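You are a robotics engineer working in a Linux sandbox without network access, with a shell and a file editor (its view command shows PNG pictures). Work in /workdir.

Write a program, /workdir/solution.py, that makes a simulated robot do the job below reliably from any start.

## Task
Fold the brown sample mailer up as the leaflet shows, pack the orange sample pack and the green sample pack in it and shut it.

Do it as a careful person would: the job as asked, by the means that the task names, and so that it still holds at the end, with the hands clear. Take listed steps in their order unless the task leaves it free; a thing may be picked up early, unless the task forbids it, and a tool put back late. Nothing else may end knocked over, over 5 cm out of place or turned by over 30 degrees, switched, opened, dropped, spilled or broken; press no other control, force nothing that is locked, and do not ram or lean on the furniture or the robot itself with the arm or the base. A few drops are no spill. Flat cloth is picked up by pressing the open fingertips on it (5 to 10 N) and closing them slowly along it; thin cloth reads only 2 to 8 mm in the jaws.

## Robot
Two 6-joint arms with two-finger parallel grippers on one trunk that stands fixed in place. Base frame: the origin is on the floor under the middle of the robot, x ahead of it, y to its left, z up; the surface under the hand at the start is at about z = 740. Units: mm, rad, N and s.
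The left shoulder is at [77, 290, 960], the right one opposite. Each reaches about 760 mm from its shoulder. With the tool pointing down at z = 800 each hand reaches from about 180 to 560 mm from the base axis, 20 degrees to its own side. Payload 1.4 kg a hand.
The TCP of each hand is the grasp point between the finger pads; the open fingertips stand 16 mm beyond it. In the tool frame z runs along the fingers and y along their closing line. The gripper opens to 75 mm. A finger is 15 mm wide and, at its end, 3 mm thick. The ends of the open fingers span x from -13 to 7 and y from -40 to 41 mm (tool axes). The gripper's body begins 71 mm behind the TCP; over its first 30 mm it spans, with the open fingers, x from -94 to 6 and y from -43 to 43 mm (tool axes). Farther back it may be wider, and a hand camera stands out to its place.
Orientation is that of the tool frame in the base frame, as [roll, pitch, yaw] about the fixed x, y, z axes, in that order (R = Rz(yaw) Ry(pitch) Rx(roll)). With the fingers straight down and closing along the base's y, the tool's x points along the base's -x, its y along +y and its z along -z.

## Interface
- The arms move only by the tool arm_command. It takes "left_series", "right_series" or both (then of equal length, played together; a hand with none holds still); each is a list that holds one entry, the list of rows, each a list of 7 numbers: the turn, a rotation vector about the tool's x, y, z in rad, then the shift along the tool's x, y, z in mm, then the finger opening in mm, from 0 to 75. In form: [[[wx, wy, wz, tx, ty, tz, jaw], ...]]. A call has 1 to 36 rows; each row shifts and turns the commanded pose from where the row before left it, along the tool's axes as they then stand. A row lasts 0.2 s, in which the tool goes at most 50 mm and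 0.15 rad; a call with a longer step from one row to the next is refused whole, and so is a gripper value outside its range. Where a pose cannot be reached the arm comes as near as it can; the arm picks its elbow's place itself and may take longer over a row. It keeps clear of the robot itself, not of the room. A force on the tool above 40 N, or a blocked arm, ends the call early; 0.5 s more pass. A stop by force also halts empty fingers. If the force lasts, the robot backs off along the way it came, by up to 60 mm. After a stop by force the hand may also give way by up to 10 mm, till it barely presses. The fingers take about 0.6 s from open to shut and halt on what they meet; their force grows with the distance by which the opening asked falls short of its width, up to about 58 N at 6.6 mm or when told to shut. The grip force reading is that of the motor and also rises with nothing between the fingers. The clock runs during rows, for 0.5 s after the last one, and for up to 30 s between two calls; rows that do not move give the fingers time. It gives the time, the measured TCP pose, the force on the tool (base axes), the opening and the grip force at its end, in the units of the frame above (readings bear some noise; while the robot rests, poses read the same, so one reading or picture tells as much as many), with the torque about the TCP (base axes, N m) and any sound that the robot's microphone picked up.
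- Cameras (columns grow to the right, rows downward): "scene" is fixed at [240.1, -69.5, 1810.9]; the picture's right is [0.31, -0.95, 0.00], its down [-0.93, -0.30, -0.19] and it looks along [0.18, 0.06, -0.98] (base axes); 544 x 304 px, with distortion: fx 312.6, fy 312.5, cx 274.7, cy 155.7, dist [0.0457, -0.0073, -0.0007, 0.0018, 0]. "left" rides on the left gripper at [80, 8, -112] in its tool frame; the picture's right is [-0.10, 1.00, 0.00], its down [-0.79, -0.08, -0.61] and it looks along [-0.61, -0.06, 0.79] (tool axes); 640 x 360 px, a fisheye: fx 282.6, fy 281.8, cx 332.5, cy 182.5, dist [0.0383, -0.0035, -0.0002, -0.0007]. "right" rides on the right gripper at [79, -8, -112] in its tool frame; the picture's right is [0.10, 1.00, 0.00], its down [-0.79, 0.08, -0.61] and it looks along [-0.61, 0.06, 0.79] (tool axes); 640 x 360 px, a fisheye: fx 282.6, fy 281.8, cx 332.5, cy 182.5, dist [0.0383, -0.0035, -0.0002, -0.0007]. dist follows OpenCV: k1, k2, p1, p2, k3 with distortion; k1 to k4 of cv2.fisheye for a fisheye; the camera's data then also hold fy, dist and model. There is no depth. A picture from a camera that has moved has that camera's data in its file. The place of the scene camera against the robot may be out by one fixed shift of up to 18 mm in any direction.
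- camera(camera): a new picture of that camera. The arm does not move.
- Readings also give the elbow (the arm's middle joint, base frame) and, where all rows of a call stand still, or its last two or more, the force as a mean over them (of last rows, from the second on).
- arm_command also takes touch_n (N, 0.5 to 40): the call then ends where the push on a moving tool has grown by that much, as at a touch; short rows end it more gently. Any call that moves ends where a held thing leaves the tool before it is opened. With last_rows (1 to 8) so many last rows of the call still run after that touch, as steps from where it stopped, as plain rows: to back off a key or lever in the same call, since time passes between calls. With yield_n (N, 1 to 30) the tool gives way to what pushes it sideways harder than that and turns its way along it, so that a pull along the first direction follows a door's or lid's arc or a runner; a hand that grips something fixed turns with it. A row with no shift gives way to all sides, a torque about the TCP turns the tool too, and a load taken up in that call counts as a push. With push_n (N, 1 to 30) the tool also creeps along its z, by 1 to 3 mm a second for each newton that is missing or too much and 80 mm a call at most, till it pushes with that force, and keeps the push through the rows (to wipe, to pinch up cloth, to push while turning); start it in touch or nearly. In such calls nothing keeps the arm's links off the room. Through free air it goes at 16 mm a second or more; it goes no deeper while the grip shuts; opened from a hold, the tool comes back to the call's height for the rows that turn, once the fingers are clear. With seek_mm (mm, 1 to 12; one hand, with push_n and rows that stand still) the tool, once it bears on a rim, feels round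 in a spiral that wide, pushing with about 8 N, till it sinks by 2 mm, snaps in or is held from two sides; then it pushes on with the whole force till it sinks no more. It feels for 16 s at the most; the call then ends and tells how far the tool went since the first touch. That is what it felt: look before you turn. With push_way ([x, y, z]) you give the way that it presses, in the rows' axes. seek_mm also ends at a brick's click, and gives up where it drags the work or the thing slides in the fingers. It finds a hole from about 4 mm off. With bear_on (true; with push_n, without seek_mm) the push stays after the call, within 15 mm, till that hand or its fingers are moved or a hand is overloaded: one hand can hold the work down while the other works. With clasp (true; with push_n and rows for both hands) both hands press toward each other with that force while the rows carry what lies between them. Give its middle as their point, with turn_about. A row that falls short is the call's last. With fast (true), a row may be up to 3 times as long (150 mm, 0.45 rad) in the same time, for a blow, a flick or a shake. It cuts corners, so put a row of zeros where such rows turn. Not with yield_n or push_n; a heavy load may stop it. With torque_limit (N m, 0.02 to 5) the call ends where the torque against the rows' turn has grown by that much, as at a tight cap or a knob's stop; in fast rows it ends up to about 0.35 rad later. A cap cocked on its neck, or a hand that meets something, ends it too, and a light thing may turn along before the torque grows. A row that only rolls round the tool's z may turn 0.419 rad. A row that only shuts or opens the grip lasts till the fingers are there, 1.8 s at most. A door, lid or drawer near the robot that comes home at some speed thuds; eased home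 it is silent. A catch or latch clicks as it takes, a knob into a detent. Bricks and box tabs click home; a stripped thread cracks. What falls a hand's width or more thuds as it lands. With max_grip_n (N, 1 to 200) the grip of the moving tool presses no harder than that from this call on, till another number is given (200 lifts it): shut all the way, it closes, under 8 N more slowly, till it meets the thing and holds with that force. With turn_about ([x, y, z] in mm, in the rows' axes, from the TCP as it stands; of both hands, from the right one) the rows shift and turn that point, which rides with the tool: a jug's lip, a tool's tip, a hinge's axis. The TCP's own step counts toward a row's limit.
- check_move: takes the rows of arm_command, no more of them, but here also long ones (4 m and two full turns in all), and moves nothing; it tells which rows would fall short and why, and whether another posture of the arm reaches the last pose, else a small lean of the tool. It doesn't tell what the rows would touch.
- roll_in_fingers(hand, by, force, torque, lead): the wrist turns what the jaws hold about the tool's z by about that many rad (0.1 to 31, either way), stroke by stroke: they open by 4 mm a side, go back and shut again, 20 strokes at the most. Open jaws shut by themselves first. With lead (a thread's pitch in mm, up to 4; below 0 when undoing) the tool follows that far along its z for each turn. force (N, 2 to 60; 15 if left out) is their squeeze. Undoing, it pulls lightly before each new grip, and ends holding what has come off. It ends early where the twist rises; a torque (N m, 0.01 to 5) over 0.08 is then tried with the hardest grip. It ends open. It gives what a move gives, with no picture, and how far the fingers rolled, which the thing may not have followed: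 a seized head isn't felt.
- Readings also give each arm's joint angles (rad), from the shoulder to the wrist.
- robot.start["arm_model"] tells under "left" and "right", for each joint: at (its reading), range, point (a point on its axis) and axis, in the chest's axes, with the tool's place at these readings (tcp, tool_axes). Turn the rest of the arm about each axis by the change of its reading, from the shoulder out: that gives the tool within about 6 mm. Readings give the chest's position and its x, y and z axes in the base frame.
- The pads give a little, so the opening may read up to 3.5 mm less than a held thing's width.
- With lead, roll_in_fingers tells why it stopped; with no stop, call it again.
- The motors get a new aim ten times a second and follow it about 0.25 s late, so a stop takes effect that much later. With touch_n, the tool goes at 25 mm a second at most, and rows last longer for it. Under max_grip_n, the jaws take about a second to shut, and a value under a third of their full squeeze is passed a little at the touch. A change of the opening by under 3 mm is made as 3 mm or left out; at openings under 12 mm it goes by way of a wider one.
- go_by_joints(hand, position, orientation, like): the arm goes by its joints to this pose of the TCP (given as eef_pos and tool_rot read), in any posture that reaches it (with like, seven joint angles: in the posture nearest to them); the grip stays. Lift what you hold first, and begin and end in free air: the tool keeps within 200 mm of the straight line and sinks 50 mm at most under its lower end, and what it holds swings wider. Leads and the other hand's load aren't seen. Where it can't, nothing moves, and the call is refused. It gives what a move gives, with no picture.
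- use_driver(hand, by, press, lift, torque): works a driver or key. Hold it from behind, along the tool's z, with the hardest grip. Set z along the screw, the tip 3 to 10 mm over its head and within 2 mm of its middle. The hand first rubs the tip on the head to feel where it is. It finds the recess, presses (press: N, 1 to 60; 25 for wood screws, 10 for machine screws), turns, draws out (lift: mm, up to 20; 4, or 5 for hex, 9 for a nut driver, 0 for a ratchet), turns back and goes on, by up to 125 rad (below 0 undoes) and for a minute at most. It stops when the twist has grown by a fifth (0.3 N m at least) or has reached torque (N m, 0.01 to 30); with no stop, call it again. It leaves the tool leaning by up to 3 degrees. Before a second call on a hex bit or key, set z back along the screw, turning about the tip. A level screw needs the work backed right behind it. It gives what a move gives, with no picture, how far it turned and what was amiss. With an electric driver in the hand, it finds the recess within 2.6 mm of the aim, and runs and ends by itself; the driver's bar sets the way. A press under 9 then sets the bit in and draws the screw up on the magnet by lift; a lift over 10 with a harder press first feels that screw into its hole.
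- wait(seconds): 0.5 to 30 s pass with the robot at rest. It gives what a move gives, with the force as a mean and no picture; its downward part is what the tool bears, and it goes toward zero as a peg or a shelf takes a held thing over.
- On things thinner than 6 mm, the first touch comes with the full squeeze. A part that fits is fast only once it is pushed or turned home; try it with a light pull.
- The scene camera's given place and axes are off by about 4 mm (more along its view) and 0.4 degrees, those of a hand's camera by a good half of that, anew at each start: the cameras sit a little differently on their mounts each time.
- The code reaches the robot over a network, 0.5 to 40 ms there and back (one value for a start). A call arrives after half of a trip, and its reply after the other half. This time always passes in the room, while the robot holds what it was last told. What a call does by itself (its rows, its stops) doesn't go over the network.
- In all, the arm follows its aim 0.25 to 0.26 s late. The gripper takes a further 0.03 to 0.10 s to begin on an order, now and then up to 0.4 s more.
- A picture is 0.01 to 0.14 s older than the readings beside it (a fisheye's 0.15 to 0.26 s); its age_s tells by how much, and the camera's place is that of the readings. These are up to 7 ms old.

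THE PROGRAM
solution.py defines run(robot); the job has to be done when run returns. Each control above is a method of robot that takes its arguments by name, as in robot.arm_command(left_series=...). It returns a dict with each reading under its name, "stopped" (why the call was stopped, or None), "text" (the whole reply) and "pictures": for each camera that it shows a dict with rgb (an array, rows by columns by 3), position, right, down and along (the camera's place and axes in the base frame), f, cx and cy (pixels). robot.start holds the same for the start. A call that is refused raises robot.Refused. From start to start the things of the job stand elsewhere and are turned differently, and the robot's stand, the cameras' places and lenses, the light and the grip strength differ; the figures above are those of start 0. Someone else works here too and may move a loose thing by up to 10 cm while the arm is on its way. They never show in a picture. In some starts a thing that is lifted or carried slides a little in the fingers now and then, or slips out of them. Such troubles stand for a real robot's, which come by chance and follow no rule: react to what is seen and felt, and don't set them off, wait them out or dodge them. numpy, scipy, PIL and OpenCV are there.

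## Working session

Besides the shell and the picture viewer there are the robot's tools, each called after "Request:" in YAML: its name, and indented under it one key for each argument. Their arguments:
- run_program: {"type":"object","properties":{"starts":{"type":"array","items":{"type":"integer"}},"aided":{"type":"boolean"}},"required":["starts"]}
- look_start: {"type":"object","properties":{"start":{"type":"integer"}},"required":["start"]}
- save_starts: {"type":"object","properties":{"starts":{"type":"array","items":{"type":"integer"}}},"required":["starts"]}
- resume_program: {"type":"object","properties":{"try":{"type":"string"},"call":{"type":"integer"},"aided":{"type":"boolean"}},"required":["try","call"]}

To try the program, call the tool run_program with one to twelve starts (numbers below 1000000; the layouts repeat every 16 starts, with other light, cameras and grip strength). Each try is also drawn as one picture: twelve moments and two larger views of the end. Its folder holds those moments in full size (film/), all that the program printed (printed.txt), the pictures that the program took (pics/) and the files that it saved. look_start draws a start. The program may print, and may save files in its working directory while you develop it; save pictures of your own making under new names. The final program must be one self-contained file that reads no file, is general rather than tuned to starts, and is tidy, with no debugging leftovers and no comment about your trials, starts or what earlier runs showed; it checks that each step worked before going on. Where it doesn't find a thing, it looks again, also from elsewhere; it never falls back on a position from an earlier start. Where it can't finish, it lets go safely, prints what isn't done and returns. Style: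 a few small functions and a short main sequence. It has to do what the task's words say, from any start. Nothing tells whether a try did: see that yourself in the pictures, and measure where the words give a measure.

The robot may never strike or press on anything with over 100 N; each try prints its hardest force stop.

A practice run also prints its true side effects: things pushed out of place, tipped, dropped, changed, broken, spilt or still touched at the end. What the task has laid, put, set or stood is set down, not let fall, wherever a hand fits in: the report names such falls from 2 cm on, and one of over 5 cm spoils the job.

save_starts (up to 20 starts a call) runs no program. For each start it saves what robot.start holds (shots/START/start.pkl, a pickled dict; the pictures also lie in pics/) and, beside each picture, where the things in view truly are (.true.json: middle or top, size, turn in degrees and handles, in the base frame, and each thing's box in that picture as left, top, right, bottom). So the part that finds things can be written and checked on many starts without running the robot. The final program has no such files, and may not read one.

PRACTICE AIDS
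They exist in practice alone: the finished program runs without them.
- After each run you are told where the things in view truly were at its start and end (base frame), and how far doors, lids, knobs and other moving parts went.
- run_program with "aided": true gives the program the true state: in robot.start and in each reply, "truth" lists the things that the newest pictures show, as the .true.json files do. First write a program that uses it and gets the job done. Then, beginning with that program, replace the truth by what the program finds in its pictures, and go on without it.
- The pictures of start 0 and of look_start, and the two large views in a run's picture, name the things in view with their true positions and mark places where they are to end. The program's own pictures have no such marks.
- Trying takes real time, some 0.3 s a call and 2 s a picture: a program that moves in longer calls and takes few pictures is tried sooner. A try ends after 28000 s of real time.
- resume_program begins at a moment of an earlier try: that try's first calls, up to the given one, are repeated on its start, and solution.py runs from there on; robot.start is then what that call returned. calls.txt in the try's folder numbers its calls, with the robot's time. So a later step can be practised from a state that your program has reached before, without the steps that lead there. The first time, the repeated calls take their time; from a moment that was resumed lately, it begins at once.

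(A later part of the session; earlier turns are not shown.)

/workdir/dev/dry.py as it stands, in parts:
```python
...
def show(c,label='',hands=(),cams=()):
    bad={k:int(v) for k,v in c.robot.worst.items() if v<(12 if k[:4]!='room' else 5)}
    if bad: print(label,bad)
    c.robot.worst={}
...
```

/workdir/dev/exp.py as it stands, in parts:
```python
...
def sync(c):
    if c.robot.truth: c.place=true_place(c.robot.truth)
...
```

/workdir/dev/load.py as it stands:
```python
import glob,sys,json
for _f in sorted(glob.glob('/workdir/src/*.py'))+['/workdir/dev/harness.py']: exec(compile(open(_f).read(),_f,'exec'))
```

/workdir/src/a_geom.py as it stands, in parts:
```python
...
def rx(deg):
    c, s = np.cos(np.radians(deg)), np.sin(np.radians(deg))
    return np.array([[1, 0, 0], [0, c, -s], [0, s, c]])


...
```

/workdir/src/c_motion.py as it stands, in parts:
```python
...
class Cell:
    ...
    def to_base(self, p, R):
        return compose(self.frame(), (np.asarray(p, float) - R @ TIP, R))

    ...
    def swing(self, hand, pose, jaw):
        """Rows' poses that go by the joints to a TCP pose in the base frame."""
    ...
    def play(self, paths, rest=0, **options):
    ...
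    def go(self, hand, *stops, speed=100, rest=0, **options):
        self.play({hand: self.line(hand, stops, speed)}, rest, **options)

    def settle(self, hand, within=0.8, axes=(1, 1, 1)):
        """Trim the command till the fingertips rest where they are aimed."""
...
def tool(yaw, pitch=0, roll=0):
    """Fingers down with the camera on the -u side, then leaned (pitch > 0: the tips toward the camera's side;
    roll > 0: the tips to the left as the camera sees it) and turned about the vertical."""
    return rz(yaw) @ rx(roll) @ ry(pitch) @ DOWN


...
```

```bash
cd /workdir && cat dev/harness.py && cat dev/exp.py && cat dev/build.py && cat dev/dry.py
```

```text
# ================= DEV HARNESS
import pickle, base64, traceback
np.set_printoptions(precision=1, suppress=True, linewidth=200)
REF={'left outer wall':(0,98.2),'right outer wall':(0,-98.2),'back wall':(61.5,0),'front wall':(-61.5,0)}
SHORT={'left outer wall':'Lo','left wall top':'Lt','left inner wall':'Li','right outer wall':'Ro','right wall top':'Rt','right inner wall':'Ri','front wall':'F','back wall':'B','left front ear':'LFe','right front ear':'RFe','left back ear':'LBe','right back ear':'RBe','lid':'lid','left lid wing':'Lw','right lid wing':'Rw','tuck flap':'T'}
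class Spy:
    def __init__(s, robot, n=0):
        s.r=robot; s.start=robot.start; s.n=n; s.Refused=robot.Refused; s.truth=robot.start.get('truth'); s.pics=[]; s.cell=None; s.log=[]
    def __getattr__(s, name):
        def f(**kw):
            r=getattr(s.r,name)(**kw); s.n+=1
            if r.get('truth'): s.truth=r['truth']
            for k in r:
                if not k.startswith(('left_','right_','chest','left joints','right joints')) and k not in('time','text','truth','pictures') and r[k]: print('  [call %d %s: %s]'%(s.n,k,r[k]))
            if name=='arm_command': s.log.append(dict(n=s.n,state={k:v for k,v in r.items() if k not in('pictures','text')},told={h:a.told for h,a in s.cell.arms.items()},hands=[k[:-7] for k in kw if 'series' in k]))
            if name=='camera':
                c=s.cell; h=kw['camera']
                s.pics.append(dict(n=s.n,cam=h,pic=r['pictures'][h],truth=r.get('truth'),cell=dump(c)))
            return r
        return f
def dump(c):
    d={k:v for k,v in c.__dict__.items() if k not in('robot','arms','state')}
    return pickle.dumps((d,{h:a.__dict__ for h,a in c.arms.items()},{k:v for k,v in c.state.items() if k not in('pictures','text','truth')}))
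def true_place(truth):
    a=[];b=[]
    for t in truth or []:
        if t['name'][20:] in REF: a.append(REF[t['name'][20:]]); b.append(t['pivot'][:2])
        if t['name']=='brown sample mailer': m=t
    if not truth: return None
    if len(a)<3: return np.array([*m['centre'][:2],m['yaw']+90])
    a=np.array(a)@[1,1j];b=np.array(b)@[1,1j]; w=np.angle(((b-b.mean())*np.conj(a-a.mean())).sum()); c=b.mean()-np.exp(1j*w)*a.mean()
    return np.array([c.real,c.imag,np.degrees(w)])
def angles(c):
    return {SHORT[t['name'][20:]]:t['now'] for t in c.robot.truth or [] if t['name'][20:] in SHORT}
def show(c, label='', hands=(), cams=()):
    for k in cams: c.picture(k)
    A=angles(c); m=[t for t in c.robot.truth or [] if t['name']=='brown sample mailer']
    s='%d %s:'%(c.robot.n,label)
    for h in hands:
        s+=' %s%s e%s f%s g%.0f/%.0f'%(h[0].upper(),c.tip(h)[0],c.tip(h)[0]-c.aim(h)[0],np.round(c.state[h+'_wrist_force']).astype(int),c.state[h+'_finger_gap'],c.state[h+'_grasp_force'])
    if m: s+=' |box %s z%d t%d|'%((true_place(c.robot.truth)-c.place),m[0]['centre'][2]-741,m[0]['tilt'])
    print(' '.join(s.split()),' '.join('%s=%d'%(k,A[k]) for k in SHORT.values() if k in A and abs(A[k])>0.9))
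def run_stages(robot, stages, saved=None):
    spy=Spy(robot); c=Cell(spy); spy.cell=c; ck={}
    if saved:
        n,blob=pickle.loads(base64.b64decode(saved)); d,arms,st=pickle.loads(blob)
        c.__dict__.update(d); spy.n=n; c.state=st
        for h in arms: c.arms[h].__dict__.update(arms[h])
    try:
        for name in stages:
            print('==',name,'call',spy.n,'t',c.state['time'])
            eval(name if '(' in name else name+'(c)')
            c.state=spy.wait(seconds=0.5)
            ck[name]=(spy.n,dump(c)); show(c,'after '+name)
    except Exception:
        print(traceback.format_exc()[-900:])
    pickle.dump(ck,open('ck.pkl','wb')); pickle.dump(spy.pics,open('pics.pkl','wb')); pickle.dump(spy.log,open('log.pkl','wb'))

def begin(c):
    park(c,'left','right')
    pic=c.picture('scene'); place,score=find_blank(pic,given_pose(pic))
    c.place=true_place(c.robot.truth); c.place_weight=np.array([3,3,1])
    calibrate(c); print()
def sn(a): return np.sin(np.radians(a))
def cs(a): return np.cos(np.radians(a))
def sync(c):
    if c.robot.truth: c.place=true_place(c.robot.truth)
def at(p,R,off,j): return (np.array(p,float)-R@np.array(off,float),R,j)
def hold(c,h,u,v,R=None,j=0,z=-2):
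    R=tool(0) if R is None else R
    c.play({h:c.swing(h,c.to_base([u,v,100],R),j)})
    c.go(h,([u,v,8],R,j)); c.settle(h,1.5); c.go(h,([u,v,z],R,j),speed=25); show(c,'hold',[h])
def drag(c,goal=(390,0,0),z=0):
    start=c.place.copy(); d=np.array(goal)-start
    def pose(h,t,z):
        s=SIDE[h]; R=tool(-90*s,-15)
        return np.r_[(start+d*t)[:2],TABLE+z]+rz(d[2]*(t-0.5))@[0,105*s,0]-R@TIP,R
    c.play({h:c.swing(h,pose(h,0,60),0)+[(pose(h,0,zz),0) for zz in (40,20,10,6,3,z)] for h in SIDE},rest=1); show(c,'down',SIDE)
    n=int(max(norm(d[:2]),abs(d[2])*2)/10)+2
    c.play({h:[(pose(h,t,z),0) for t in np.linspace(0,1,n)] for h in SIDE}); c.place=np.array(goal,float); show(c,'dragged',SIDE)
    c.play({h:[(pose(h,1,zz),0) for zz in (4,10,30,60,90)] for h in SIDE}); show(c,'up'); sync(c); park(c,*SIDE)
def spat_test(c):
    hold(c,'right',0,-50,tool(30,0,0),j=40,z=-7); sync(c)
    h='left'; j=60; off=[0,30,0]
    c.play({h:c.swing(h,c.to_base([0,220,100],tool(15,0,-65)),j)})
    for lean,u,edge in ((68,88,151),(50,88,151),(68,0,228),(68,33,231)):
        R=tool(15,0,-lean); sync(c); print('--',lean,u)
        c.go(h,at([u,edge+8,25],R,off,j),at([u,edge+8,7],R,off,j)); c.settle(h,1.5)
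        for d,z in [(-6,-3),(3,-3),(8,-3),(16,-3),(16,12)]:
            c.go(h,at([u,edge-d,z],R,off,j),speed=20); print(c.tip(h)[0]+R@off,end=' '); show(c,(d,z),[h])
        c.picture(h)
        c.go(h,at([u,edge+10,12],R,off,j),at([u,edge+10,40],R,off,j))
# usage: build.py [-r rundir stage] stage1 stage2 ...
import sys,glob,pickle,base64,os
a=sys.argv[1:]; saved=None
if a[0]=='-r':
    ck=pickle.load(open(glob.glob(f'runs/{a[1]}*')[0]+'/ck.pkl','rb')); print('resume',os.path.basename(glob.glob(f'runs/{a[1]}*')[0]),'call',ck[a[2]][0])
    saved=base64.b64encode(pickle.dumps(ck[a[2]])).decode(); a=a[3:]
s=''.join(open(f).read() for f in sorted(glob.glob('src/*.py'))+['dev/harness.py','dev/exp.py'])
s+=f'\ndef run(robot):\n    run_stages(robot,{a!r},{saved!r})\n'
compile(s,'solution.py','exec'); open('solution.py','w').write(s)
# usage: dry.py x y yaw stage...   (ideal robot, prints limits and clearances)
exec(open('/workdir/dev/load.py').read()); exec(open('/workdir/dev/model.py').read()); exec(open('/workdir/dev/exp.py').read())
class Fake:
    Refused=Exception; truth=None; n=0; dry=True
    def __init__(s):
        s.pose={h:(np.array([290.0,420*SIDE[h],970]),DOWN) for h in SIDE}; s.jaw={h:75 for h in SIDE}; s.t=0; s.start=s.state(); s.worst={}
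    def state(s):
        d={'stopped':None,'time':s.t,'text':'','pictures':{k:None for k in('left','right','scene')}}
        for h in SIDE:
            d[h+'_eef_pos']=s.pose[h][0]; d[h+'_tool_rot']=Rotation.from_matrix(s.pose[h][1]).as_euler('xyz'); d[h+'_finger_gap']=s.jaw[h]; d[h+'_wrist_force']=[0,0,0]
        return d
    def arm_command(s,**kw):
        hs=[h for h in SIDE if h+'_series' in kw]; s.n+=1; s.t+=0.5
        for i in range(len(kw[hs[0]+'_series'][0])):
            s.t+=0.2; w={}
            for h in hs:
                r=kw[h+'_series'][0][i]; s.pose[h]=compose(s.pose[h],(np.array(r[3:6]),turn(r[:3]))); s.jaw[h]=r[6]
                w['body']=min(w.get('body',999),body_gap(SIDE[h],s.pose[h],r[6])); w['room'+h[0]]=joints_for(SIDE[h],s.pose[h])[1]; w['table']=min(w.get('table',999),table_gap(SIDE[h],s.pose[h],r[6]))
            w['arm']=arm_gap(s.pose['left'],s.jaw['left'],s.pose['right'],s.jaw['right'])
            for k in w: s.worst[k]=min(s.worst.get(k,999),w[k])
        return s.state()
    def wait(s,seconds): s.t+=seconds; return s.state()
    def camera(s,camera): return s.state()
def show(c,label='',hands=(),cams=()):
    bad={k:int(v) for k,v in c.robot.worst.items() if v<(12 if k[:4]!='room' else 5)}
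    if bad: print(label,bad)
    c.robot.worst={}
def angles(c):
    import collections; return collections.defaultdict(float)
if __name__=='__main__':
    ERROR_MEAN*=0
    c=Cell(Fake()); c.place=np.array(sys.argv[1:4],float)
    for name in sys.argv[4:]: eval(name if '(' in name else name+'(c)'); show(c,'end '+name)
    print('time',round(c.robot.t))
```

```bash
cd /workdir && cat dev/exp_old.py && cat dev/model.py && cat dev/k1.py && cat src/b_vision.py
```

```text
def begin(c):
    park(c,'left','right')
    pic=c.picture('scene'); place,score=find_blank(pic,given_pose(pic)); print(place,score,true_place(c.robot.truth))
    c.place=true_place(c.robot.truth); c.place_weight=np.array([3,3,1])
    calibrate(c)
    for h,a in c.arms.items(): print(h,a.mount[0],a.flaws)
    print(c.place)
def press_test(c):
    for h in SIDE:
        s=SIDE[h]; R=tool(0)
        c.play({h:c.swing(h,c.to_base([0,40*s,50],R),0)})
        c.go(h,([0,40*s,10],R,0)); show(c,'arr',[h])
        for i in range(3):
            arm=c.arms[h]; arm.trim+=0.9*c.frame()[1]@(c.aim(h)[0]-c.tip(h)[0]); c.play({h:[(arm.aim,0)]},rest=1); show(c,'settle',[h])
        for z in (7,5,3,1,-1,-4,-8,-14,-20):
            c.go(h,([0,40*s,z],R,0),speed=20,rest=2); show(c,z,[h])
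        c.go(h,([0,40*s,50],R,0)); park(c,h)
def at(p,R,off,j): return (np.array(p,float)-R@np.array(off,float),R,j)
def hold(c,h,u,v,R=None,j=0,z=-2):
    R=tool(0) if R is None else R
    c.play({h:c.swing(h,c.to_base([u,v,100],R),j)})
    c.go(h,([u,v,8],R,j)); c.settle(h,1.5); c.go(h,([u,v,z],R,j),speed=25); show(c,'hold',[h])
def scoop_test(c):
    hold(c,'left',0,60,tool(-60))
    h='right'
    for name,R,off,j in [('closed vert',tool(0),[0,3,0],0),('closed roll25',tool(0,0,25),[0,-3,0],0),('open30',tool(0,0,30),[0,-40,0],75),('open55',tool(0,0,55),[0,-40,0],75),('edge',tool(-80,5),[6,0,0],0)]:
        print(name)
        p,_,_=at([0,-242,50],R,off,j)
        c.play({h:c.swing(h,c.to_base(p,R),j)})
        c.go(h,at([0,-242,5],R,off,j)); c.settle(h,1.2)
        c.go(h,at([0,-240,-1.5],R,off,j),speed=20); show(c,'down',[h])
        for v,z in [(-228,-1.5),(-224,-1.5),(-223,4),(-222,12),(-220,25)]:
            c.go(h,at([0,v,z],R,off,j),speed=20); show(c,(v,z),[h])
        c.picture(h)
        c.go(h,at([0,-245,30],R,off,j),at([0,-245,60],R,off,j)); show(c,'off')
def touch(c,h,z0=None,step=1.0,f=6,n=14):
    p,R=c.aim(h)
    for i in range(n):
        p=p-[0,0,step]; c.go(h,(p,None,None),speed=20,rest=2)
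        if c.state[h+'_wrist_force'][2]>f: break
    show(c,'touch',[h]); return p
def fold_test(c):
    hold(c,'left',0,60,tool(-60),z=-5)
    h='right'; R=tool(0,0,40); off=[0,-40,0]; j=75
    p,_,_=at([0,-234,50],R,off,j)
    c.play({h:c.swing(h,c.to_base(p,R),j)})
    c.go(h,at([0,-234,3],R,off,j)); c.settle(h,1.2)
    z0=(touch(c,h)+R@off)[2]; print(z0)
    for v,z in [(-234,z0+2.5),(-228,z0+2.5),(-223,z0+2.5),(-222,z0+5),(-220,z0+8),(-218,z0+12),(-214,z0+18),(-208,z0+26),(-200,35)]:
        c.go(h,at([0,v,z],R,off,j),speed=20); show(c,(v,round(z)),[h])
    c.picture(h); c.picture('left')
    c.go(h,at([0,-245,20],R,off,j)); show(c,'off')
def fold_test(c):
    hold(c,'left',0,60,tool(-60),z=-5)
    h='right'
    for name,R,off,j in [('closed vert',tool(0),[0,3,0],0),('open10',tool(0,0,10),[0,-40,0],75),('open30',tool(0,0,30),[0,-40,0],75),('open50',tool(0,0,50),[0,-40,0],75),('closed roll30',tool(0,0,30),[0,-3,0],0)]:
        print(name)
        p,_,_=at([0,-234,50],R,off,j)
        c.play({h:c.swing(h,c.to_base(p,R),j)})
        c.go(h,at([0,-215,30],R,off,j),at([0,-215,-1],R,off,j),at([0,-215,15],R,off,j),at([0,-236,15],R,off,j),speed=50)
        c.go(h,at([0,-236,4],R,off,j)); c.settle(h,1.2)
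        for v,z in [(-236,-2),(-217,-2),(-216,0),(-215,2),(-214,4),(-213,8),(-211,14),(-206,24),(-200,35)]:
            c.go(h,at([0,v,z],R,off,j),speed=10 if z>-2 else 20); print((v,z),c.tip(h)[0]+R@off,np.round(c.state[h+'_wrist_force'][1:]),[angles(c).get(k) for k in ('Ro','Rt','Ri')])
        c.picture(h)
        c.go(h,at([0,-245,20],R,off,j),at([0,-245,60],R,off,j)); show(c,'off')
def crease_test(c):
    hold(c,'left',40,30,tool(-60,10),z=-7)
    h='right'; R=tool(90); v=-45
    c.play({h:c.swing(h,c.to_base([-110,v,120],R),0)})
    c.go(h,([-133,v,4],R,0)); c.settle(h,1.5)
    c.go(h,([-132,v,-1.5],R,0),([-116,v,-1.5],R,0),([-115,v,4],R,0),speed=15); show(c,'edge',[h])
    for t in (15,30,45):
        c.go(h,([-61.5-62.5*np.cos(np.radians(t))+9,v,62.5*np.sin(np.radians(t))],R,0),speed=30); show(c,t,[h])
    for t in (60,90,90,110,130,150,165):
        r=45/np.sin(np.radians(min(t,90)))
        arc=lambda t:[-61.5-r*np.cos(np.radians(t))-5*np.sin(np.radians(t)),v,1.5+r*np.sin(np.radians(t))-2*np.cos(np.radians(t))]
        ts=list(range(90,t,15))+[t]
        c.go(h,*[(arc(a),R,0) for a in ts],speed=50); show(c,('in',t),[h])
        c.go(h,*[(arc(a),R,0) for a in ts[::-1]],([-112,v,44],R,0),([-135,v,44],R,0),speed=80); print('   out',angles(c)['F'],end=' ')
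        c.robot.wait(seconds=5); print(angles(c)['F'],end=' ')
        if t in(90,165): c.robot.wait(seconds=30); print(angles(c)['F'],end=' ')
        print()
        a=np.radians(angles(c)['F'])
        if a<0.8:
            c.go(h,([-135,v,max(0,62.5*np.sin(a)-5)],R,0),([-61.5-62.5*np.cos(a)+8,v,max(0,62.5*np.sin(a)-5)],R,0),([-97,v,42],R,0),speed=30)
    c.picture('left');c.picture('right');c.picture('scene')
def probe(c,h,poses):
    arm=c.arms[h]; cur=arm.told; rows=[]
    for p in poses:
        sh,R=compose(inverse(cur),p); rows.append([float(x) for x in (*turn_vector(R),*sh,0)]); cur=p
    return c.robot.check_move(**{h+'_series':[rows]})
def probe_test(c):
    r=probe(c,'right',[(np.array([300,-50,900.]),tool(90)),(np.array([175,-50,900.]),tool(90)),(np.array([175,-50,760.]),tool(90))])
    print({k:v for k,v in r.items() if k not in('truth','pictures')})
    print({k:v for k,v in c.state.items() if k not in('truth','pictures')})
def rand_R(rng,side,p,maxtilt=75):
    for _ in range(200):
        az=rng.uniform(0,360); t=maxtilt*rng.uniform(0,1)
        R=rz(az)@ry(t)@rz(-az)@tool(rng.uniform(-180,180))
        if joints_for(side,(p,R))[1]>5: return R
def via(c,h,pose,n=6):
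    arm=c.arms[h]; q0=joints_for(arm.side,arm.told)[0]; q1=joints_for(arm.side,pose)[0]
    return [chain(arm.side,q0+(q1-q0)*i/n)[0] for i in range(1,n+1)]
def goto_read(c,h,pose,jaw):
    arm=c.arms[h]; c.play({h:c.swing(h,arm.true(pose),jaw)},rest=2)
def probe(c,h,poses,jaw=0):
    arm=c.arms[h]; cur=arm.told; rows=[]
    for p in poses:
        sh,R=compose(inverse(cur),p); rows.append([float(x) for x in (*turn_vector(R),*sh,jaw)]); cur=p
    return c.robot.check_move(**{h+'_series':[rows]})
def collide_map(c,nl=24,nr=30,nb=200,seed=1):
    import time
    rng=np.random.default_rng(seed); out=[]; t0=time.time()
    while len(out)<nb:
        h='right' if len(out)%2 else 'left'; s=SIDE[h]
        p0=np.array([rng.uniform(330,400),s*rng.uniform(-100,450),rng.uniform(750,900)]); R=rand_R(rng,s,p0,50)
        if R is None: continue
        p1=p0-[300,0,0]
        while joints_for(s,(p1,R))[1]<2: p1=p1+[5,0,0]
        r=probe(c,h,via(c,h,(p0,R))+[(p1,R)],75)
        out.append(dict(kind='body',h=h,p0=p0,p1=p1,R=R,text=r['text'],jaw=75))
    print('body',time.time()-t0)
    for i in range(nl):
        while True:
            pl=np.array([rng.uniform(300,480),rng.uniform(-50,150),rng.uniform(860,900)]); Rl=rand_R(rng,1,pl)
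            if Rl is not None and 'short' not in probe(c,'left',via(c,'left',(pl,Rl)))['text']: break
        jl=75*(i%2); jr=75*((i//2)%2)
        goto_read(c,'left',(pl,Rl),jl); c.play({'right':[(c.arms['right'].aim,jr)]},rest=3)
        k=0
        while k<nr:
            p1=pl+rng.normal(0,30,3)-Rl[:,2]*rng.uniform(0,60); d=rng.normal(0,1,3)*[1,1,0.3]+[0,-0.8,0]; p0=p1+d/norm(d)*rng.uniform(180,280)
            R=rand_R(rng,-1,p1)
            if R is None or joints_for(-1,(p0,R))[1]<3 or p0[0]<230:
                k+=0.02; continue
            r=probe(c,'right',via(c,'right',(p0,R))+[(p1,R)],jr); k+=1
            out.append(dict(kind='arm',h='right',p0=p0,p1=p1,R=R,text=r['text'],jaw=jr,other=c.arms['left'].read(c.state),told=c.arms['left'].told,ojaw=jl,oq=c.state['left_joint angles']))
        pickle.dump(out,open('col.pkl','wb'))
    print('arm',time.time()-t0)
def look_arm(c):
    R=tool(90,-60); print(joints_for(-1,(np.array([380,-130,980.]),R)))
    goto_read(c,'right',(np.array([380,-130,980.]),R),75)
    for R,j in ((tool(0),0),(tool(-90),0),(tool(-90),75),(tool(0,-40),30)):
        goto_read(c,'left',(np.array([400,130,860.]),R),j); c.picture('right')
def crease_test(c):
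    hold(c,'left',10,50,tool(0,0,-40),z=-7)
    h='right'; R=tool(90); v=-60
    c.play({h:c.swing(h,c.to_base([-110,v,120],R),0)})
    c.go(h,([-133,v,4],R,0)); c.settle(h,1.5)
    c.go(h,([-132,v,-1.5],R,0),([-116,v,-1.5],R,0),([-115,v,4],R,0),speed=15); show(c,'edge',[h])
    for t in (15,30,45):
        c.go(h,([-61.5-62.5*np.cos(np.radians(t))+9,v,62.5*np.sin(np.radians(t))],R,0),speed=30); show(c,t,[h])
    R=tool(90,-15)
    for t in (60,90,90,110,130,150,165):
        r=45/np.sin(np.radians(min(t,90)))
        arc=lambda t:[-61.5-r*np.cos(np.radians(t))-5*np.sin(np.radians(t)),v,1.5+r*np.sin(np.radians(t))-2*np.cos(np.radians(t))]
        ts=list(range(90,t,15))+[t]
        c.go(h,*[(arc(a),R,0) for a in ts],speed=50); show(c,('in',t),[h])
        c.go(h,*[(arc(a),R,0) for a in ts[::-1]],([-112,v,44],R,0),([-135,v,44],R,0),speed=80); print('   out',angles(c)['F'],end=' ')
        c.robot.wait(seconds=5); print(angles(c)['F'],end=' ')
        if t in(90,165): c.robot.wait(seconds=30); print(angles(c)['F'],end=' ')
        print()
        a=np.radians(angles(c)['F'])
        if a<0.8:
            c.go(h,([-135,v,max(0,62.5*np.sin(a)-5)],R,0),([-61.5-62.5*np.cos(a)+8,v,max(0,62.5*np.sin(a)-5)],R,0),([-97,v,42],R,0),speed=30)
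    c.picture('left');c.picture('right');c.picture('scene')
def sync(c):
    if c.robot.truth: c.place=true_place(c.robot.truth)
def lift_test(c):
    hold(c,'left',0,-10,tool(-30,0,-35),z=-10)
    h='right'; v=-60
    c.play({h:c.swing(h,c.to_base([-110,v,120],tool(90)),0)})
    for name,R,off,j in [('closed0',tool(90),[0,-3,0],0),('closed10',tool(90,0,-10),[0,-3,0],0),('closed20',tool(90,0,-20),[0,-3,0],0),('open0',tool(90),[0,15,0],30),('open10',tool(90,0,-10),[0,15,0],30)]:
      for z,pre in ((-2,5),(-2,10),(-4,12)):
        sync(c)
        c.go(h,at([-130,v,15],R,off,j),at([-130,v,4],R,off,j)); c.settle(h,1.0)
        log=[]
        for u,zz in ((-129,z),(-124+pre,z),(-124+pre,1),(-124+pre,4),(-123+pre,9)):
            c.go(h,at([u,v,zz],R,off,j),speed=15); log.append('%s %s %.0f|'%((c.tip(h)[0]+R@off)[::2],np.round(c.state[h+'_wrist_force'][::2]).astype(int),angles(c)['F']))
        print(name,z,pre,' '.join(' '.join(log).split()),true_place(c.robot.truth)-c.place if c.robot.truth else '')
    show(c)

def drag_test(c):
    hold(c,'left',30,0,tool(-30),j=75,z=-3)
    c.go('left',([85,15,-3],None,None),speed=40); show(c,'drag',['left']); c.go('left',([85,15,60],None,None)); sync(c)
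    if not c.robot.truth: c.place+=[55,10,0]
def sn(a): return np.sin(np.radians(a))
def cs(a): return np.cos(np.radians(a))
def crease_test(c):
    hold(c,'left',0,30,tool(-30,0,-35),z=-14)
    h='right'; R=tool(90,0,-6); v=-60; j=24; off=[0,j/2,0]; sync(c)
    c.play({h:c.swing(h,c.to_base([-100,v,120],R),j)})
    c.go(h,at([-128,v,4],R,off,j)); c.settle(h,1.0)
    c.go(h,at([-126,v,-3],R,off,j),at([-110,v,-3],R,off,j),speed=15); show(c,'edge',[h])
    for t in (2,6,12,20,30,45):
        c.go(h,at([-61.5-(62.5-14)*cs(t),v,60*sn(t)-2],R,off,j),speed=20); show(c,t,[h])
    c.go(h,at([-80,v,48],R,off,j),speed=20); show(c,60,[h])
    c.go(h,at([-80,v,90],R,off,j),speed=50); show(c,'up',[h])
    R=tool(90,-15)
    for t in (90,90,110,130,150,165):
        a=np.radians(angles(c)['F'])
        if a<0.8:
            c.go(h,([-132,v,50],R,0),([-132,v,max(0,62.5*np.sin(a)-7)],R,0),([-61.5-62.5*np.cos(a)+10,v,max(0,62.5*np.sin(a)-7)],R,0),([-95,v,40],R,0),speed=30)
        r=45/np.sin(np.radians(min(t,90)))
        arc=lambda t:[-61.5-r*np.cos(np.radians(t))-5*np.sin(np.radians(t)),v,1.5+r*np.sin(np.radians(t))-2*np.cos(np.radians(t))]
        ts=list(range(90,t,15))+[t]
        c.go(h,*[(arc(a),R,0) for a in ts],speed=50); show(c,('in',t),[h])
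        c.go(h,*[(arc(a),R,0) for a in ts[::-1]],([-112,v,44],R,0),([-132,v,44],R,0),speed=80); print('   out',angles(c)['F'],end=' ')
        c.robot.wait(seconds=5); print(angles(c)['F'],end=' ')
        if t in(90,165): c.robot.wait(seconds=30); print(angles(c)['F'],end=' ')
        print()
    c.picture('left');c.picture('right');c.picture('scene')
def pinch_test(c):
    h='right'; v=-50; R=tool(90,0,-2); sync(c)
    c.play({h:c.swing(h,c.to_base([-90,v,100],R),75)})
    A=lambda j:[0,-j/2,0]
    c.go(h,at([-51,v,8],R,A(75),75)); c.settle(h,1.0); c.picture(h)
    c.go(h,at([-51,v,-3],R,A(75),75),speed=20); show(c,'down',[h],[h])
    c.go(h,(None,None,0),rest=4,max_grip_n=8); show(c,'shut',[h],[h])
    for roll in (1,4,8,14,22,30):
        g=c.state[h+'_finger_gap'] or 70
        c.go(h,at([-51,v,-4],tool(90,0,roll),A(g),0),speed=30,max_grip_n=8); show(c,roll,[h])
    c.picture(h)
    c.go(h,(None,None,75),rest=3); show(c,'open',[h]); c.go(h,([-90,v,80],R,75)); show(c,'up',[h])
def crease_test(c):
    hold(c,'left',30,85,tool(-30,0,-10),z=-7)
    h='right'; R=tool(90,0,-12); v=-50; j=24; off=[0,j/2,0]; sync(c)
    c.play({h:c.swing(h,c.to_base([-100,v,120],R),j)},max_grip_n=200)
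    c.go(h,at([-125,v,4],R,off,j)); c.settle(h,1.0)
    c.go(h,at([-124,v,-3],R,off,j),at([-100,v,-3],R,off,j),speed=15); show(c,'edge',[h],[h])
    for t in (2,6,12,20,30,45):
        c.go(h,at([-61.5-(62.5-24)*cs(t),v,58*sn(t)-2],R,off,j),speed=20); show(c,t,[h])
    c.go(h,at([-80,v,48],R,off,j),speed=20); show(c,60,[h])
    if c.robot.truth and angles(c)['F']<10: return
    c.go(h,at([-80,v,90],R,off,j),speed=50); show(c,'up',[h])
    R=tool(90,-25)
    for t in (90,90,110,130,150,165):
        a=np.radians(angles(c)['F'])
        if a<0.8:
            c.go(h,([-132,v,50],R,0),([-132,v,max(0,62.5*np.sin(a)-7)],R,0),([-61.5-62.5*np.cos(a)+15,v,max(0,62.5*np.sin(a)-7)],R,0),([-92,v,40],R,0),speed=30)
        r=45/np.sin(np.radians(min(t,90)))
        arc=lambda t:[-61.5-r*np.cos(np.radians(t))-5*np.sin(np.radians(t)),v,1.5+r*np.sin(np.radians(t))-2*np.cos(np.radians(t))]
        ts=list(range(90,t,15))+[t]
        c.go(h,*[(arc(a),R,0) for a in ts],speed=50); show(c,('in',t),[h])
        c.go(h,*[(arc(a),R,0) for a in ts[::-1]],([-112,v,44],R,0),([-132,v,44],R,0),speed=80); print('   out',angles(c)['F'],end=' ')
        c.robot.wait(seconds=5); print(angles(c)['F'],end=' ')
        if t in(90,165): c.robot.wait(seconds=30); print(angles(c)['F'],end=' ')
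        print()
    c.picture('left');c.picture('right');c.picture('scene')
def ear_test(c):
    h='right'; u=-88; R=tool(0,0,2); sync(c)
    c.play({h:c.swing(h,c.to_base([u,-120,100],R),75)})
    A=lambda j:[0,j/2,0]
    c.go(h,at([u,-81,8],R,A(75),75)); c.settle(h,1.0)
    c.go(h,at([u,-81,-3],R,A(75),75),speed=20); show(c,'down',[h],[h])
    c.go(h,at([u,-81,-3],R,A(70),0),rest=2,max_grip_n=7); show(c,'shut',[h])
    c.go(h,*[at([u,-81,-4],tool(0,0,-r),A(69),0) for r in (0,5,10,20,30,40,50)],speed=50); show(c,'rolled',[h])
    c.go(h,at([u,-81,20],tool(0,0,-50),A(75),75),rest=3); show(c,'open',[h],[h]); 
    c.go(h,([u,-120,100],R,75)); show(c,'up',[h],[h])
def flap_test(c):
    hold(c,'left',0,50,tool(-30,0,-20),z=-4); sync(c)
    h='right'; R=tool(0,0,10); j=30; off=[0,-15,0]
    c.play({h:c.swing(h,c.to_base([0,-220,60],R),j)})
    c.go(h,at([0,-234,4],R,off,j)); c.settle(h,1.0)
    for v,z in [(-233,-2),(-218,-2),(-218,3),(-216,12),(-211,30),(-200,50),(-185,66),(-165,80),(-145,88),(-125,90)]:
        c.go(h,at([0,v,z],R,off,j),speed=15 if z<5 else 40); show(c,(v,z),[h])
    c.picture(h); c.picture('left')
    c.go(h,at([0,-240,90],R,off,j)); show(c,'off'); c.robot.wait(seconds=10); show(c,'10s',[],[h])
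def spat_test(c):
    hold(c,'left',0,70,tool(-30,0,0),j=40,z=-7); sync(c)
    h='right'; j=50; off=[0,-25,0]
    c.play({h:c.swing(h,c.to_base([-88,-220,80],tool(0,0,65)),j)})
    for lean,u,edge in ((68,-88,-151),(50,-88,-151),(68,0,-228),(68,-33,-231)):
        R=tool(0,0,lean); sync(c); print('--',lean,u)
        c.go(h,at([u,edge-8,25],R,off,j),at([u,edge-8,7],R,off,j)); c.settle(h,1.5)
        for d,z in [(-6,-3),(3,-3),(8,-3),(16,-3),(16,12)]:
            c.go(h,at([u,edge+d,z],R,off,j),speed=20); print(c.tip(h)[0]+R@off,end=' '); show(c,(d,z),[h])
        c.picture(h)
        c.go(h,at([u,edge-10,12],R,off,j),at([u,edge-10,40],R,off,j))
def spat_test(c):
    hold(c,'right',0,-50,tool(30,0,0),j=40,z=-7); sync(c)
    h='left'; j=60; off=[0,30,0]
    c.play({h:c.swing(h,c.to_base([0,220,100],tool(0,0,-65)),j)})
    for lean,u,edge in ((68,88,151),(50,88,151),(68,0,228),(68,33,231)):
        R=tool(0,0,-lean); sync(c); print('--',lean,u)
        c.go(h,at([u,edge+8,25],R,off,j),at([u,edge+8,7],R,off,j)); c.settle(h,1.5)
        for d,z in [(-6,-3),(3,-3),(8,-3),(16,-3),(16,12)]:
            c.go(h,at([u,edge-d,z],R,off,j),speed=20); print(c.tip(h)[0]+R@off,end=' '); show(c,(d,z),[h])
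        c.picture(h)
        c.go(h,at([u,edge+10,12],R,off,j),at([u,edge+10,40],R,off,j))
# ---- offline collision model
CAPS=[(0,1,[0,1,14],[-2,12,-58],4),(0,1,[-5,1,14],[-62,12,-56],4),(0,1,[0,14,-60],[-70,14,-62],10),
   (0,0,[-82,-32,-80],[-82,32,-80],12),(0,0,[-6,-32,-80],[-6,32,-80],12),(0,0,[-82,32,-80],[-6,32,-80],12),(0,0,[-82,-32,-80],[-6,-32,-80],12),
   (0,0,[-44,0,-100],[-44,0,-166],31),(0,0,[84,-8,-118],[84,8,-118],14),(0,0,[-20,0,-125],[80,0,-120],5),
   (1,0,[5.7,-7,6.6],[7,1,-9],43.5),(1,0,[45,0,-6],[72,0,72.5],33),(1,0,[0,0,0],[77,0,0],33),(2,0,[31,0,60],[240,0,67],40)]
ISHAND=np.array([c[0]==0 for c in CAPS for _ in range(1+c[1])])
def arm_caps(side,pose,jaw):
    q=joints_for(side,pose)[0]; _,pts,_=chain(side,q)
    r3 = rz(-side * q[0]) @ ry(q[1]) @ ry(q[2] - 90); F=[pose,(pts[3],r3@ry(q[3])),(pts[2],r3)]
    a=[];b=[];r=[]
    for f,fin,p,q_,rad in CAPS:
        for s in ((1,-1) if fin else (1,)):
            off=np.array([0,s*jaw/2*fin,0]); a.append(F[f][0]+F[f][1]@(np.multiply(p,[1,s,1])+off)); b.append(F[f][0]+F[f][1]@(np.multiply(q_,[1,s,1])+off)); r.append(rad)
    return np.array(a),np.array(b),np.array(r)
def segd(p,q,r,s):
    d1=q-p;d2=s-r;w=p-r; a=(d1*d1).sum(-1)+1e-9;e=(d2*d2).sum(-1)+1e-9;f=(d2*w).sum(-1);c=(d1*w).sum(-1);b=(d1*d2).sum(-1)
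    u=np.clip((b*f-c*e)/(a*e-b*b+1e-6),0,1); t=np.clip((b*u+f)/e,0,1); u=np.clip((b*t-c)/a,0,1)
    return norm(w+d1*u[...,None]-d2*t[...,None],axis=-1)
def arm_gap(pl,jl,pr,jr):
    a,b,r=arm_caps(1,pl,jl); c,d,_=arm_caps(-1,pr,jr)
    D=segd(a[:,None],b[:,None],c[None],d[None])-r[:,None]-r-8*(ISHAND[:,None]^ISHAND[None])
    return D.min()
def body_gap(side,pose,jaw):
    a,b,r=arm_caps(side,pose,jaw); X=np.r_[a,b]; dx=X[:,0]-163; dz=np.maximum(X[:,2]-861,810-X[:,2])
    return (np.hypot(np.maximum(dx,0),np.maximum(dz,0))+np.minimum(np.maximum(dx,dz),0)-np.r_[r,r]).min()-6
def table_gap(side,pose,jaw):
    a,b,r=arm_caps(side,pose,jaw); return (np.minimum(a[:,2],b[:,2])-r)[4:].min()-TABLE
exec(open('/workdir/dev/load.py').read())
np.set_printoptions(precision=2)
E=[];T=[]
for f in sys.argv[1:]:
  for l in pickle.load(open(f,'rb')):
    for h in l['hands']:
        s=SIDE[h]; st=l['state']; read=Arm.read(type('a',(),{'hand':h}),st)
        q=joints_for(s,read)[0]; qt=joints_for(s,l['told'][h])[0]; (p,R),pts,ax=chain(s,q)
        J=np.r_[np.cross(ax,p-pts).T/1000,ax.T]; tau=-J.T@np.r_[st[h+'_wrist_force'],st[h+'_ft_torque']]
        E.append(qt-q);T.append(tau)
E=np.array(E);T=np.array(T)
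for j in range(6):
    k=np.polyfit(np.radians(E[:,j]),T[:,j],1); print(j,k,np.std(np.polyval(k,np.radians(E[:,j]))-T[:,j]),abs(T[:,j]).max())
im=np.full((600,1350,3),255,np.uint8)
for j in range(6):
    ox,oy=225+450*(j%3),150+300*(j//3); se=abs(E[:,j]).max(); st=abs(T[:,j]).max()
    cv2.line(im,(ox-210,oy),(ox+210,oy),(0,0,0)); cv2.line(im,(ox,oy-140),(ox,oy+140),(0,0,0))
    cv2.putText(im,'J%d e%.2f t%.2f'%(j+1,se,st),(ox-210,oy-120),0,0.5,(0,0,0))
    for e,t in zip(E[:,j],T[:,j]): cv2.circle(im,(int(ox+210*e/se),int(oy-140*t/st)),2,(0,0,255),-1)
cv2.imwrite('v/a.png',im)

# ---------------------------------------------------------------- the flat blank
# Mailer frame: origin on the table under the middle of the floor panel, u toward the lid, v to the left.

HALF_OUTLINE = [(-113.5, 3), (-117, 8), (-124, 10), (-124, 94), (-122.2, 94.5), (-119.6, 127.3), (-106.3, 151.3),
                (-68, 151.3), (-65, 148), (-63, 148), (-63, 161), (-59.1, 161.1), (-56, 227.8), (-46, 227.8),
                (-45, 231), (-21, 231), (-20, 227.8), (20, 227.8), (21, 231), (45, 231), (46, 227.8), (56, 227.8),
                (59.1, 161.1), (63, 161), (63, 148), (65, 148), (68, 151.3), (106.3, 151.3), (119.9, 127.3),
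                (122.4, 94.5), (127.5, 93), (129, 98), (138, 112.5), (157.5, 129.2), (178.3, 140.4),
                (218.2, 140.4), (237.4, 87.3), (244, 86), (244.1, 82.8), (284, 81.8), (295, 74.6), (300.4, 62.5)]
OUTLINE = np.r_[HALF_OUTLINE, np.array(HALF_OUTLINE)[::-1] * [1, -1]]
SLOT = np.array([(-12.3, -2.2), (12.3, -2.2), (12.3, 2.2), (-12.3, 2.2)])
SLOTS = [SLOT + (u, v) for u in (-32.3, 32.3) for v in (-90.9, 90.9)]
MOUNT = {"left": (np.array([80.3, 7.8, -112]), turn(np.radians([-28.43, -31.39, 91.8]))),
         "right": (np.array([79.2, -8.5, -112]), turn(np.radians([-30.57, -27.74, 81.1])))}


def edge_samples(polygons, step=4.0):
    """Points along the polygons' sides, and the directions there that lead off the card."""
    points, normals = [], []
    for polygon in polygons:
        for a, b in zip(polygon, np.roll(polygon, -1, 0)):
            n = int(norm(b - a) // step)
            for i in range(n):
                points.append([*(a + (b - a) * (i + 0.5) / n), CARD])
                normals.append(np.array([a[1] - b[1], b[0] - a[0], 0]) / norm(b - a))
    return np.array(points), np.array(normals)


def camera_mount(hand, pics):
    """The camera's pose in the tool frame, from where it sees the two open fingertips."""
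    grey = np.max([p["rgb"].mean(2) for p in pics], 0).astype(np.float32)
    tips = []
    for y in (-39.6, 39.6):
        u, v = project(pics[0], MOUNT[hand], [6.5, y, 15.3]).astype(int)
        window = cv2.resize(grey[v - 22:v + 23, u - 22:u + 23], None, fx=5, fy=5, interpolation=cv2.INTER_CUBIC)
        dark = (window < (np.median(window) + window.min()) / 2).astype(np.uint8)
        _, labels, stats, _ = cv2.connectedComponentsWithStats(dark)
        rows, cols = np.nonzero(labels == 1 + stats[1:, 4].argmax())
        near = (rows > rows.min() + 5) & (rows < rows.min() + 25)
        tips.append([u - 22.4 + cols[near].mean() / 5, v - 22.4 + rows.min() / 5])
    d = rays(pics[0], MOUNT[hand], tips)
    depth = np.linalg.lstsq(np.c_[-d[0], d[1]], [0, 79.2, 0], rcond=None)[0]
    return [6.5, 0, 15.3] - depth @ d / 2, MOUNT[hand][1]


def brownness(rgb):
    c = rgb.astype(np.float32)
    return (c[..., 0] - c[..., 2]) / (c.sum(-1) + 60)


def find_blank(pic, pose):
    """Rough place (x, y, yaw) of the flat blank in one picture, and how well its shape matches there."""
    res = 5.0
    xs, ys = np.arange(-150, 950, res), np.arange(-700, 700, res)
    view = top_view(pic, pose, xs, ys, TABLE + CARD)
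    brown, seen = brownness(view), view.max(2) > 70
    brown = (np.clip((brown - np.percentile(brown[seen], 40)) / 0.05, 0, 1) * 2 - 1) * seen
    best = (-1, None)
    for yaw in range(-180, 180, 3):
        shape = cv2.fillPoly(np.zeros((141, 141), np.uint8),
                             [np.round((OUTLINE @ rz(yaw)[:2, :2].T)[:, ::-1] / res + 70).astype(np.int32)], 1)
        rim = cv2.dilate(shape, np.ones((9, 9))) - shape
        score = cv2.matchTemplate(brown.astype(np.float32), np.float32(shape / shape.sum() - rim / rim.sum()),
                                  cv2.TM_CCORR) / 2
        i, j = np.unravel_index(score.argmax(), score.shape)
        if score[i, j] > best[0]:
            best = score[i, j], np.array([xs[i + 70], ys[j + 70], yaw])
    return best[1], best[0]


def match_edges(pic, pose, points, normals, reach):
    """For each model point the strongest brown-to-grey step within reach pixels along its normal."""
    c = cv2.GaussianBlur(pic["rgb"].astype(np.float32), (0, 0), 0.7)
    dark = cv2.morphologyEx(np.uint8(c[..., 0] < 110), cv2.MORPH_OPEN, np.ones((7, 7)))
    warmth = np.where(cv2.dilate(dark, np.ones((9, 9))), np.nan, c[..., 0] - c[..., 2])
    uv = project(pic, pose, points)
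    n = (project(pic, pose, points + np.cross(normals, [0, 0, 1])) - uv)[:, ::-1] * [-1, 1]
    n *= (np.sign(((project(pic, pose, points + normals) - uv) * n).sum(1)) / norm(n, axis=1))[:, None]
    s = np.arange(-reach - 2, reach + 2.01, 0.5)
    X = uv[:, None] + n[:, None] * s[:, None]
    w = map_coordinates(warmth, [X[..., 1], X[..., 0]], order=1, cval=np.nan)
    step = np.nan_to_num(w[:, :-6] + w[:, 1:-5] + w[:, 2:-4] - w[:, 4:-2] - w[:, 5:-1] - w[:, 6:]) / 3
    i, k = np.arange(len(uv)), step[:, 1:-1].argmax(1) + 1
    a, b, c = step[i, k - 1], step[i, k], step[i, k + 1]
    offset = s[3 + k] + 0.25 * np.clip((c - a) / np.maximum(2 * b - a - c, 1e-6), -1, 1)
    return uv + n * offset[:, None], n, (b > 12) & (b >= np.maximum(a, c)) & (np.minimum(a, c) > 0)


def fit_camera(pic, pose, points, normals, reaches=(40, 25, 15, 8, 4, 2)):
    """Camera pose in the mailer frame that lays the model's edges on the picture's; also the matches."""
    for reach in reaches:
        uv, n, ok = match_edges(pic, pose, points, normals, reach)

        def moved(x):
            return pose[0] + x[:3], turn(x[3:] / 300) @ pose[1]

        fit = least_squares(lambda x: np.r_[((project(pic, moved(x), points[ok]) - uv[ok]) * n[ok]).sum(1), x * 0.02],
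                            np.zeros(6), loss="cauchy", f_scale=reach / 6)
        pose = moved(fit.x)
    ok[ok] = abs(fit.fun[:-6]) < 1
    return pose, (points[ok], uv[ok], n[ok])
```

View /workdir/start0/pics/000_scene.png

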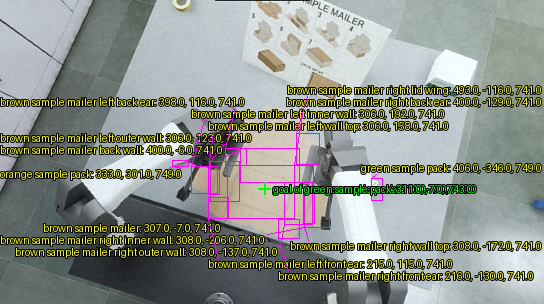

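```bash
cd /workdir && cat >> dev/exp.py <<'EOF'
def tab_lift(c):
    h='left'; R=tool(90,-3); sync(c); u=-33
    c.play({h:c.swing(h,c.to_base([u,238,80],R),42),'right':c.swing('right',c.to_base([-140,-60,60],tool(90,0,-30)),0)})
    c.go(h,([u,238,5],R,42)); c.settle(h,1.0); show(c,'over',[h],[h])
    c.go(h,([u,237,0],R,42),([u,232,0],R,42),speed=15); show(c,'in',[h],[h])
    c.go(h,(None,None,0),rest=4,max_grip_n=15); show(c,'shut',[h],[h])
    c.go(h,([u,228,70],rx(9)@R,0),speed=40); show(c,'up',[h],[h,'right'])
def under_front(c):
    h='right'; R=tool(90,0,-30); v=-60
    c.go(h,([-140,v,4],R,0),([-112,v,4],R,0),speed=40); show(c,'under',[h],[h])
    c.go('left',(None,None,42),rest=3); c.go('left',([-33,240,120],None,None)); show(c,'let go',[h],[h])
EOF
python3 dev/dry.py 397 25 -5.6 tab_lift under_front; python3 dev/build.py -r 023 drag tab_lift under_front
```

```text
over {'body': -3}
under {'body': -14}
time 19
resume 023_start15 call 34
```

Request:
resume_program:
  try: "023_start15"
  call: 34
  aided: true

```text
start 15: the program ran to its end; ended at 63 s after 1 calls; force stops 0; side effects: none; picture: runs/024_start15/film.png
truly, at the start (base frame, mm): brown sample mailer middle [391.0, 93.0, 741.0], turned -108.0 degrees; orange sample pack middle [458.0, 483.0, 749.0], turned 11.0 degrees; brown sample mailer inside top [394.0, 92.0, 743.0], turned -108.0 degrees; green sample pack middle [363.0, -279.0, 749.0], turned 155.0 degrees; brown sample mailer right inner wall middle [331.0, -96.0, 741.0], turned to 0.0 degrees (shut 90.0, open 0.0); brown sample mailer right wall top middle [341.0, -64.0, 741.0], turned to 0.0 degrees (shut 90.0, open 0.0); brown sample mailer right outer wall middle [352.0, -31.0, 741.0],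 turned to 0.0 degrees (shut 90.0, open 0.0); brown sample mailer left front ear middle [340.0, 238.0, 741.0], turned to -0.0 degrees (shut 90.0, open 0.0); brown sample mailer right front ear middle [266.0, 4.0, 741.0], turned to -0.0 degrees (shut 90.0, open 0.0); brown sample mailer right back ear middle [441.0, -51.0, 741.0], turned to 0.0 degrees (shut 90.0, open 0.0); brown sample mailer left outer wall middle [430.0, 217.0, 741.0], turned to 0.0 degrees (shut 90.0, open 0.0); brown sample mailer front wall middle [302.0, 121.0, 741.0], turned to 0.0 degrees (shut 90.0, open 0.0); brown sample mailer left wall top middle [440.0, 251.0, 741.0], turned to 0.0 degrees (shut 90.0, open 0.0); brown sample mailer left inner wall middle [451.0, 283.0, 741.0], turned to 0.0 degrees (shut 90.0, open 0.0); brown sample mailer right lid wing middle [534.0, -68.0, 741.0], turned to 0.0 degrees (shut 90.0, open 0.0); brown sample mailer left back ear middle [515.0, 183.0, 741.0], turned to 0.0 degrees (shut 90.0, open 0.0)
truly, at the end (base frame, mm): brown sample mailer middle [397.0, 25.0, 742.0], turned -96.0 degrees; orange sample pack middle [458.0, 483.0, 749.0], turned 11.0 degrees; brown sample mailer inside top [401.0, 24.0, 743.0], turned -96.0 degrees; green sample pack middle [363.0, -279.0, 749.0], turned 155.0 degrees; brown sample mailer right front ear middle [294.0, -88.0, 742.0], turned to 0.0 degrees (shut 90.0, open 0.0); brown sample mailer left inner wall middle [416.0, 223.0, 742.0], turned to 0.0 degrees (shut 90.0, open 0.0); brown sample mailer front wall middle [304.0, 34.0, 742.0], turned to 0.0 degrees (shut 90.0, open 0.0); brown sample mailer left wall top middle [413.0, 189.0, 742.0], turned to 0.0 degrees (shut 90.0, open 0.0); brown sample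 mailer left outer wall middle [410.0, 154.0, 742.0], turned to 0.0 degrees (shut 90.0, open 0.0); brown sample mailer left front ear middle [318.0, 155.0, 742.0], turned to 0.0 degrees (shut 90.0, open 0.0); brown sample mailer right outer wall middle [384.0, -105.0, 742.0], turned to 0.0 degrees (shut 90.0, open 0.0); brown sample mailer right wall top middle [381.0, -139.0, 742.0], turned to 0.0 degrees (shut 90.0, open 0.0); brown sample mailer left back ear middle [500.0, 137.0, 742.0], turned to 0.0 degrees (shut 90.0, open 0.0); brown sample mailer right inner wall middle [377.0, -174.0, 742.0], turned to -0.0 degrees (shut 90.0, open 0.0); brown sample mailer right back ear middle [476.0, -106.0, 742.0], turned to 0.0 degrees (shut 90.0, open 0.0); brown sample mailer back wall middle [489.0, 15.0, 742.0], turned to -0.0 degrees (shut 90.0, open 0.0)
truly, parts that move: brown sample mailer right inner wall turns from 90 (shut) to 0 (open) degrees: 0 at the start, 0 to 0 on the way, -0 at the end; brown sample mailer right wall top turns from 90 (shut) to 0 (open) degrees: 0 at the start, 0 to 0 on the way, 0 at the end; brown sample mailer right outer wall turns from 90 (shut) to 0 (open) degrees: 0 at the start, 0 to 0 on the way, 0 at the end; brown sample mailer left front ear turns from 90 (shut) to 0 (open) degrees: -0 at the start, -0 to -0 on the way, 0 at the end; brown sample mailer right front ear turns from 90 (shut) to 0 (open) degrees: -0 at the start, -0 to -0 on the way, 0 at the end; brown sample mailer right back ear turns from 90 (shut) to 0 (open) degrees: 0 at the start, 0 to 0 on the way, 0 at the end; brown sample mailer left outer wall turns from 90 (shut) to 0 (open) degrees: 0 at the start, 0 to 0 on the way, 0 at the end; brown sample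 mailer front wall turns from 90 (shut) to 0 (open) degrees: 0 at the start, 0 to 0 on the way, 0 at the end
== tab_lift call 34 t 59.1
  [call 35 right hand out of reach, approached as far as the arm can: row 14 (row 14: the arm would meet the robot's body; short by 7.0 mm and 0.017 rad)]
Traceback (most recent call last):
  File "solution.py", line 499, in run_stages
    eval(name if '(' in name else name+'(c)')
    ~~~~^^^^^^^^^^^^^^^^^^^^^^^^^^^^^^^^^^^^^
  File "<string>", line 1, in <module>
  File "solution.py", line 542, in tab_lift
    c.play({h:c.swing(h,c.to_base([u,238,80],R),42),'right':c.swing('right',c.to_base([-140,-60,60],tool(90,0,-30)),0)})
    ~~~~~~^^^^^^^^^^^^^^^^^^^^^^^^^^^^^^^^^^^^^^^^^^^^^^^^^^^^^^^^^^^^^^^^^^^^^^^^^^^^^^^^^^^^^^^^^^^^^^^^^^^^^^^^^^^^^^
  File "solution.py", line 369, in play
    raise Failed("a move was stopped: %s" % (self.state["stopped"] or "out of reach"))
<run_path>.Failed: a move was stopped: out of reach
```

```bash
cd /workdir && cat >> dev/exp.py <<'EOF'
def tab_lift(c):
    h='left'; R=tool(90,-3); sync(c); u=-33
    c.play({h:c.swing(h,c.to_base([u,238,80],R),42),'right':c.swing('right',c.to_base([-95,-175,60],tool(10,0,30)),0)})
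    c.go(h,([u,238,5],R,42)); c.settle(h,1.0); show(c,'over',[h],[h])
    c.go(h,([u,237,0],R,42),([u,232,0],R,42),speed=15); show(c,'in',[h],[h])
    c.go(h,(None,None,0),rest=4,max_grip_n=15); show(c,'shut',[h],[h])
    c.go(h,([u,232,30],rx(4)@R,0),([u,220,110],rx(14)@R,0),speed=40); show(c,'up',[h],[h,'right'])
def under_front(c):
    h='right'; R=tool(10,0,30); u=-95
    c.go(h,([u,-175,4],R,0),([u,-140,4],R,0),speed=40); show(c,'under',[h],[h])
    c.go('left',(None,None,42),rest=3); c.go('left',([-33,240,140],None,None)); show(c,'let go',[h],[h])
EOF
python3 dev/dry.py 397 25 -5.6 tab_lift under_front; python3 dev/build.py -r 023 drag tab_lift under_front
```

```text
time 19
resume 023_start15 call 34
```

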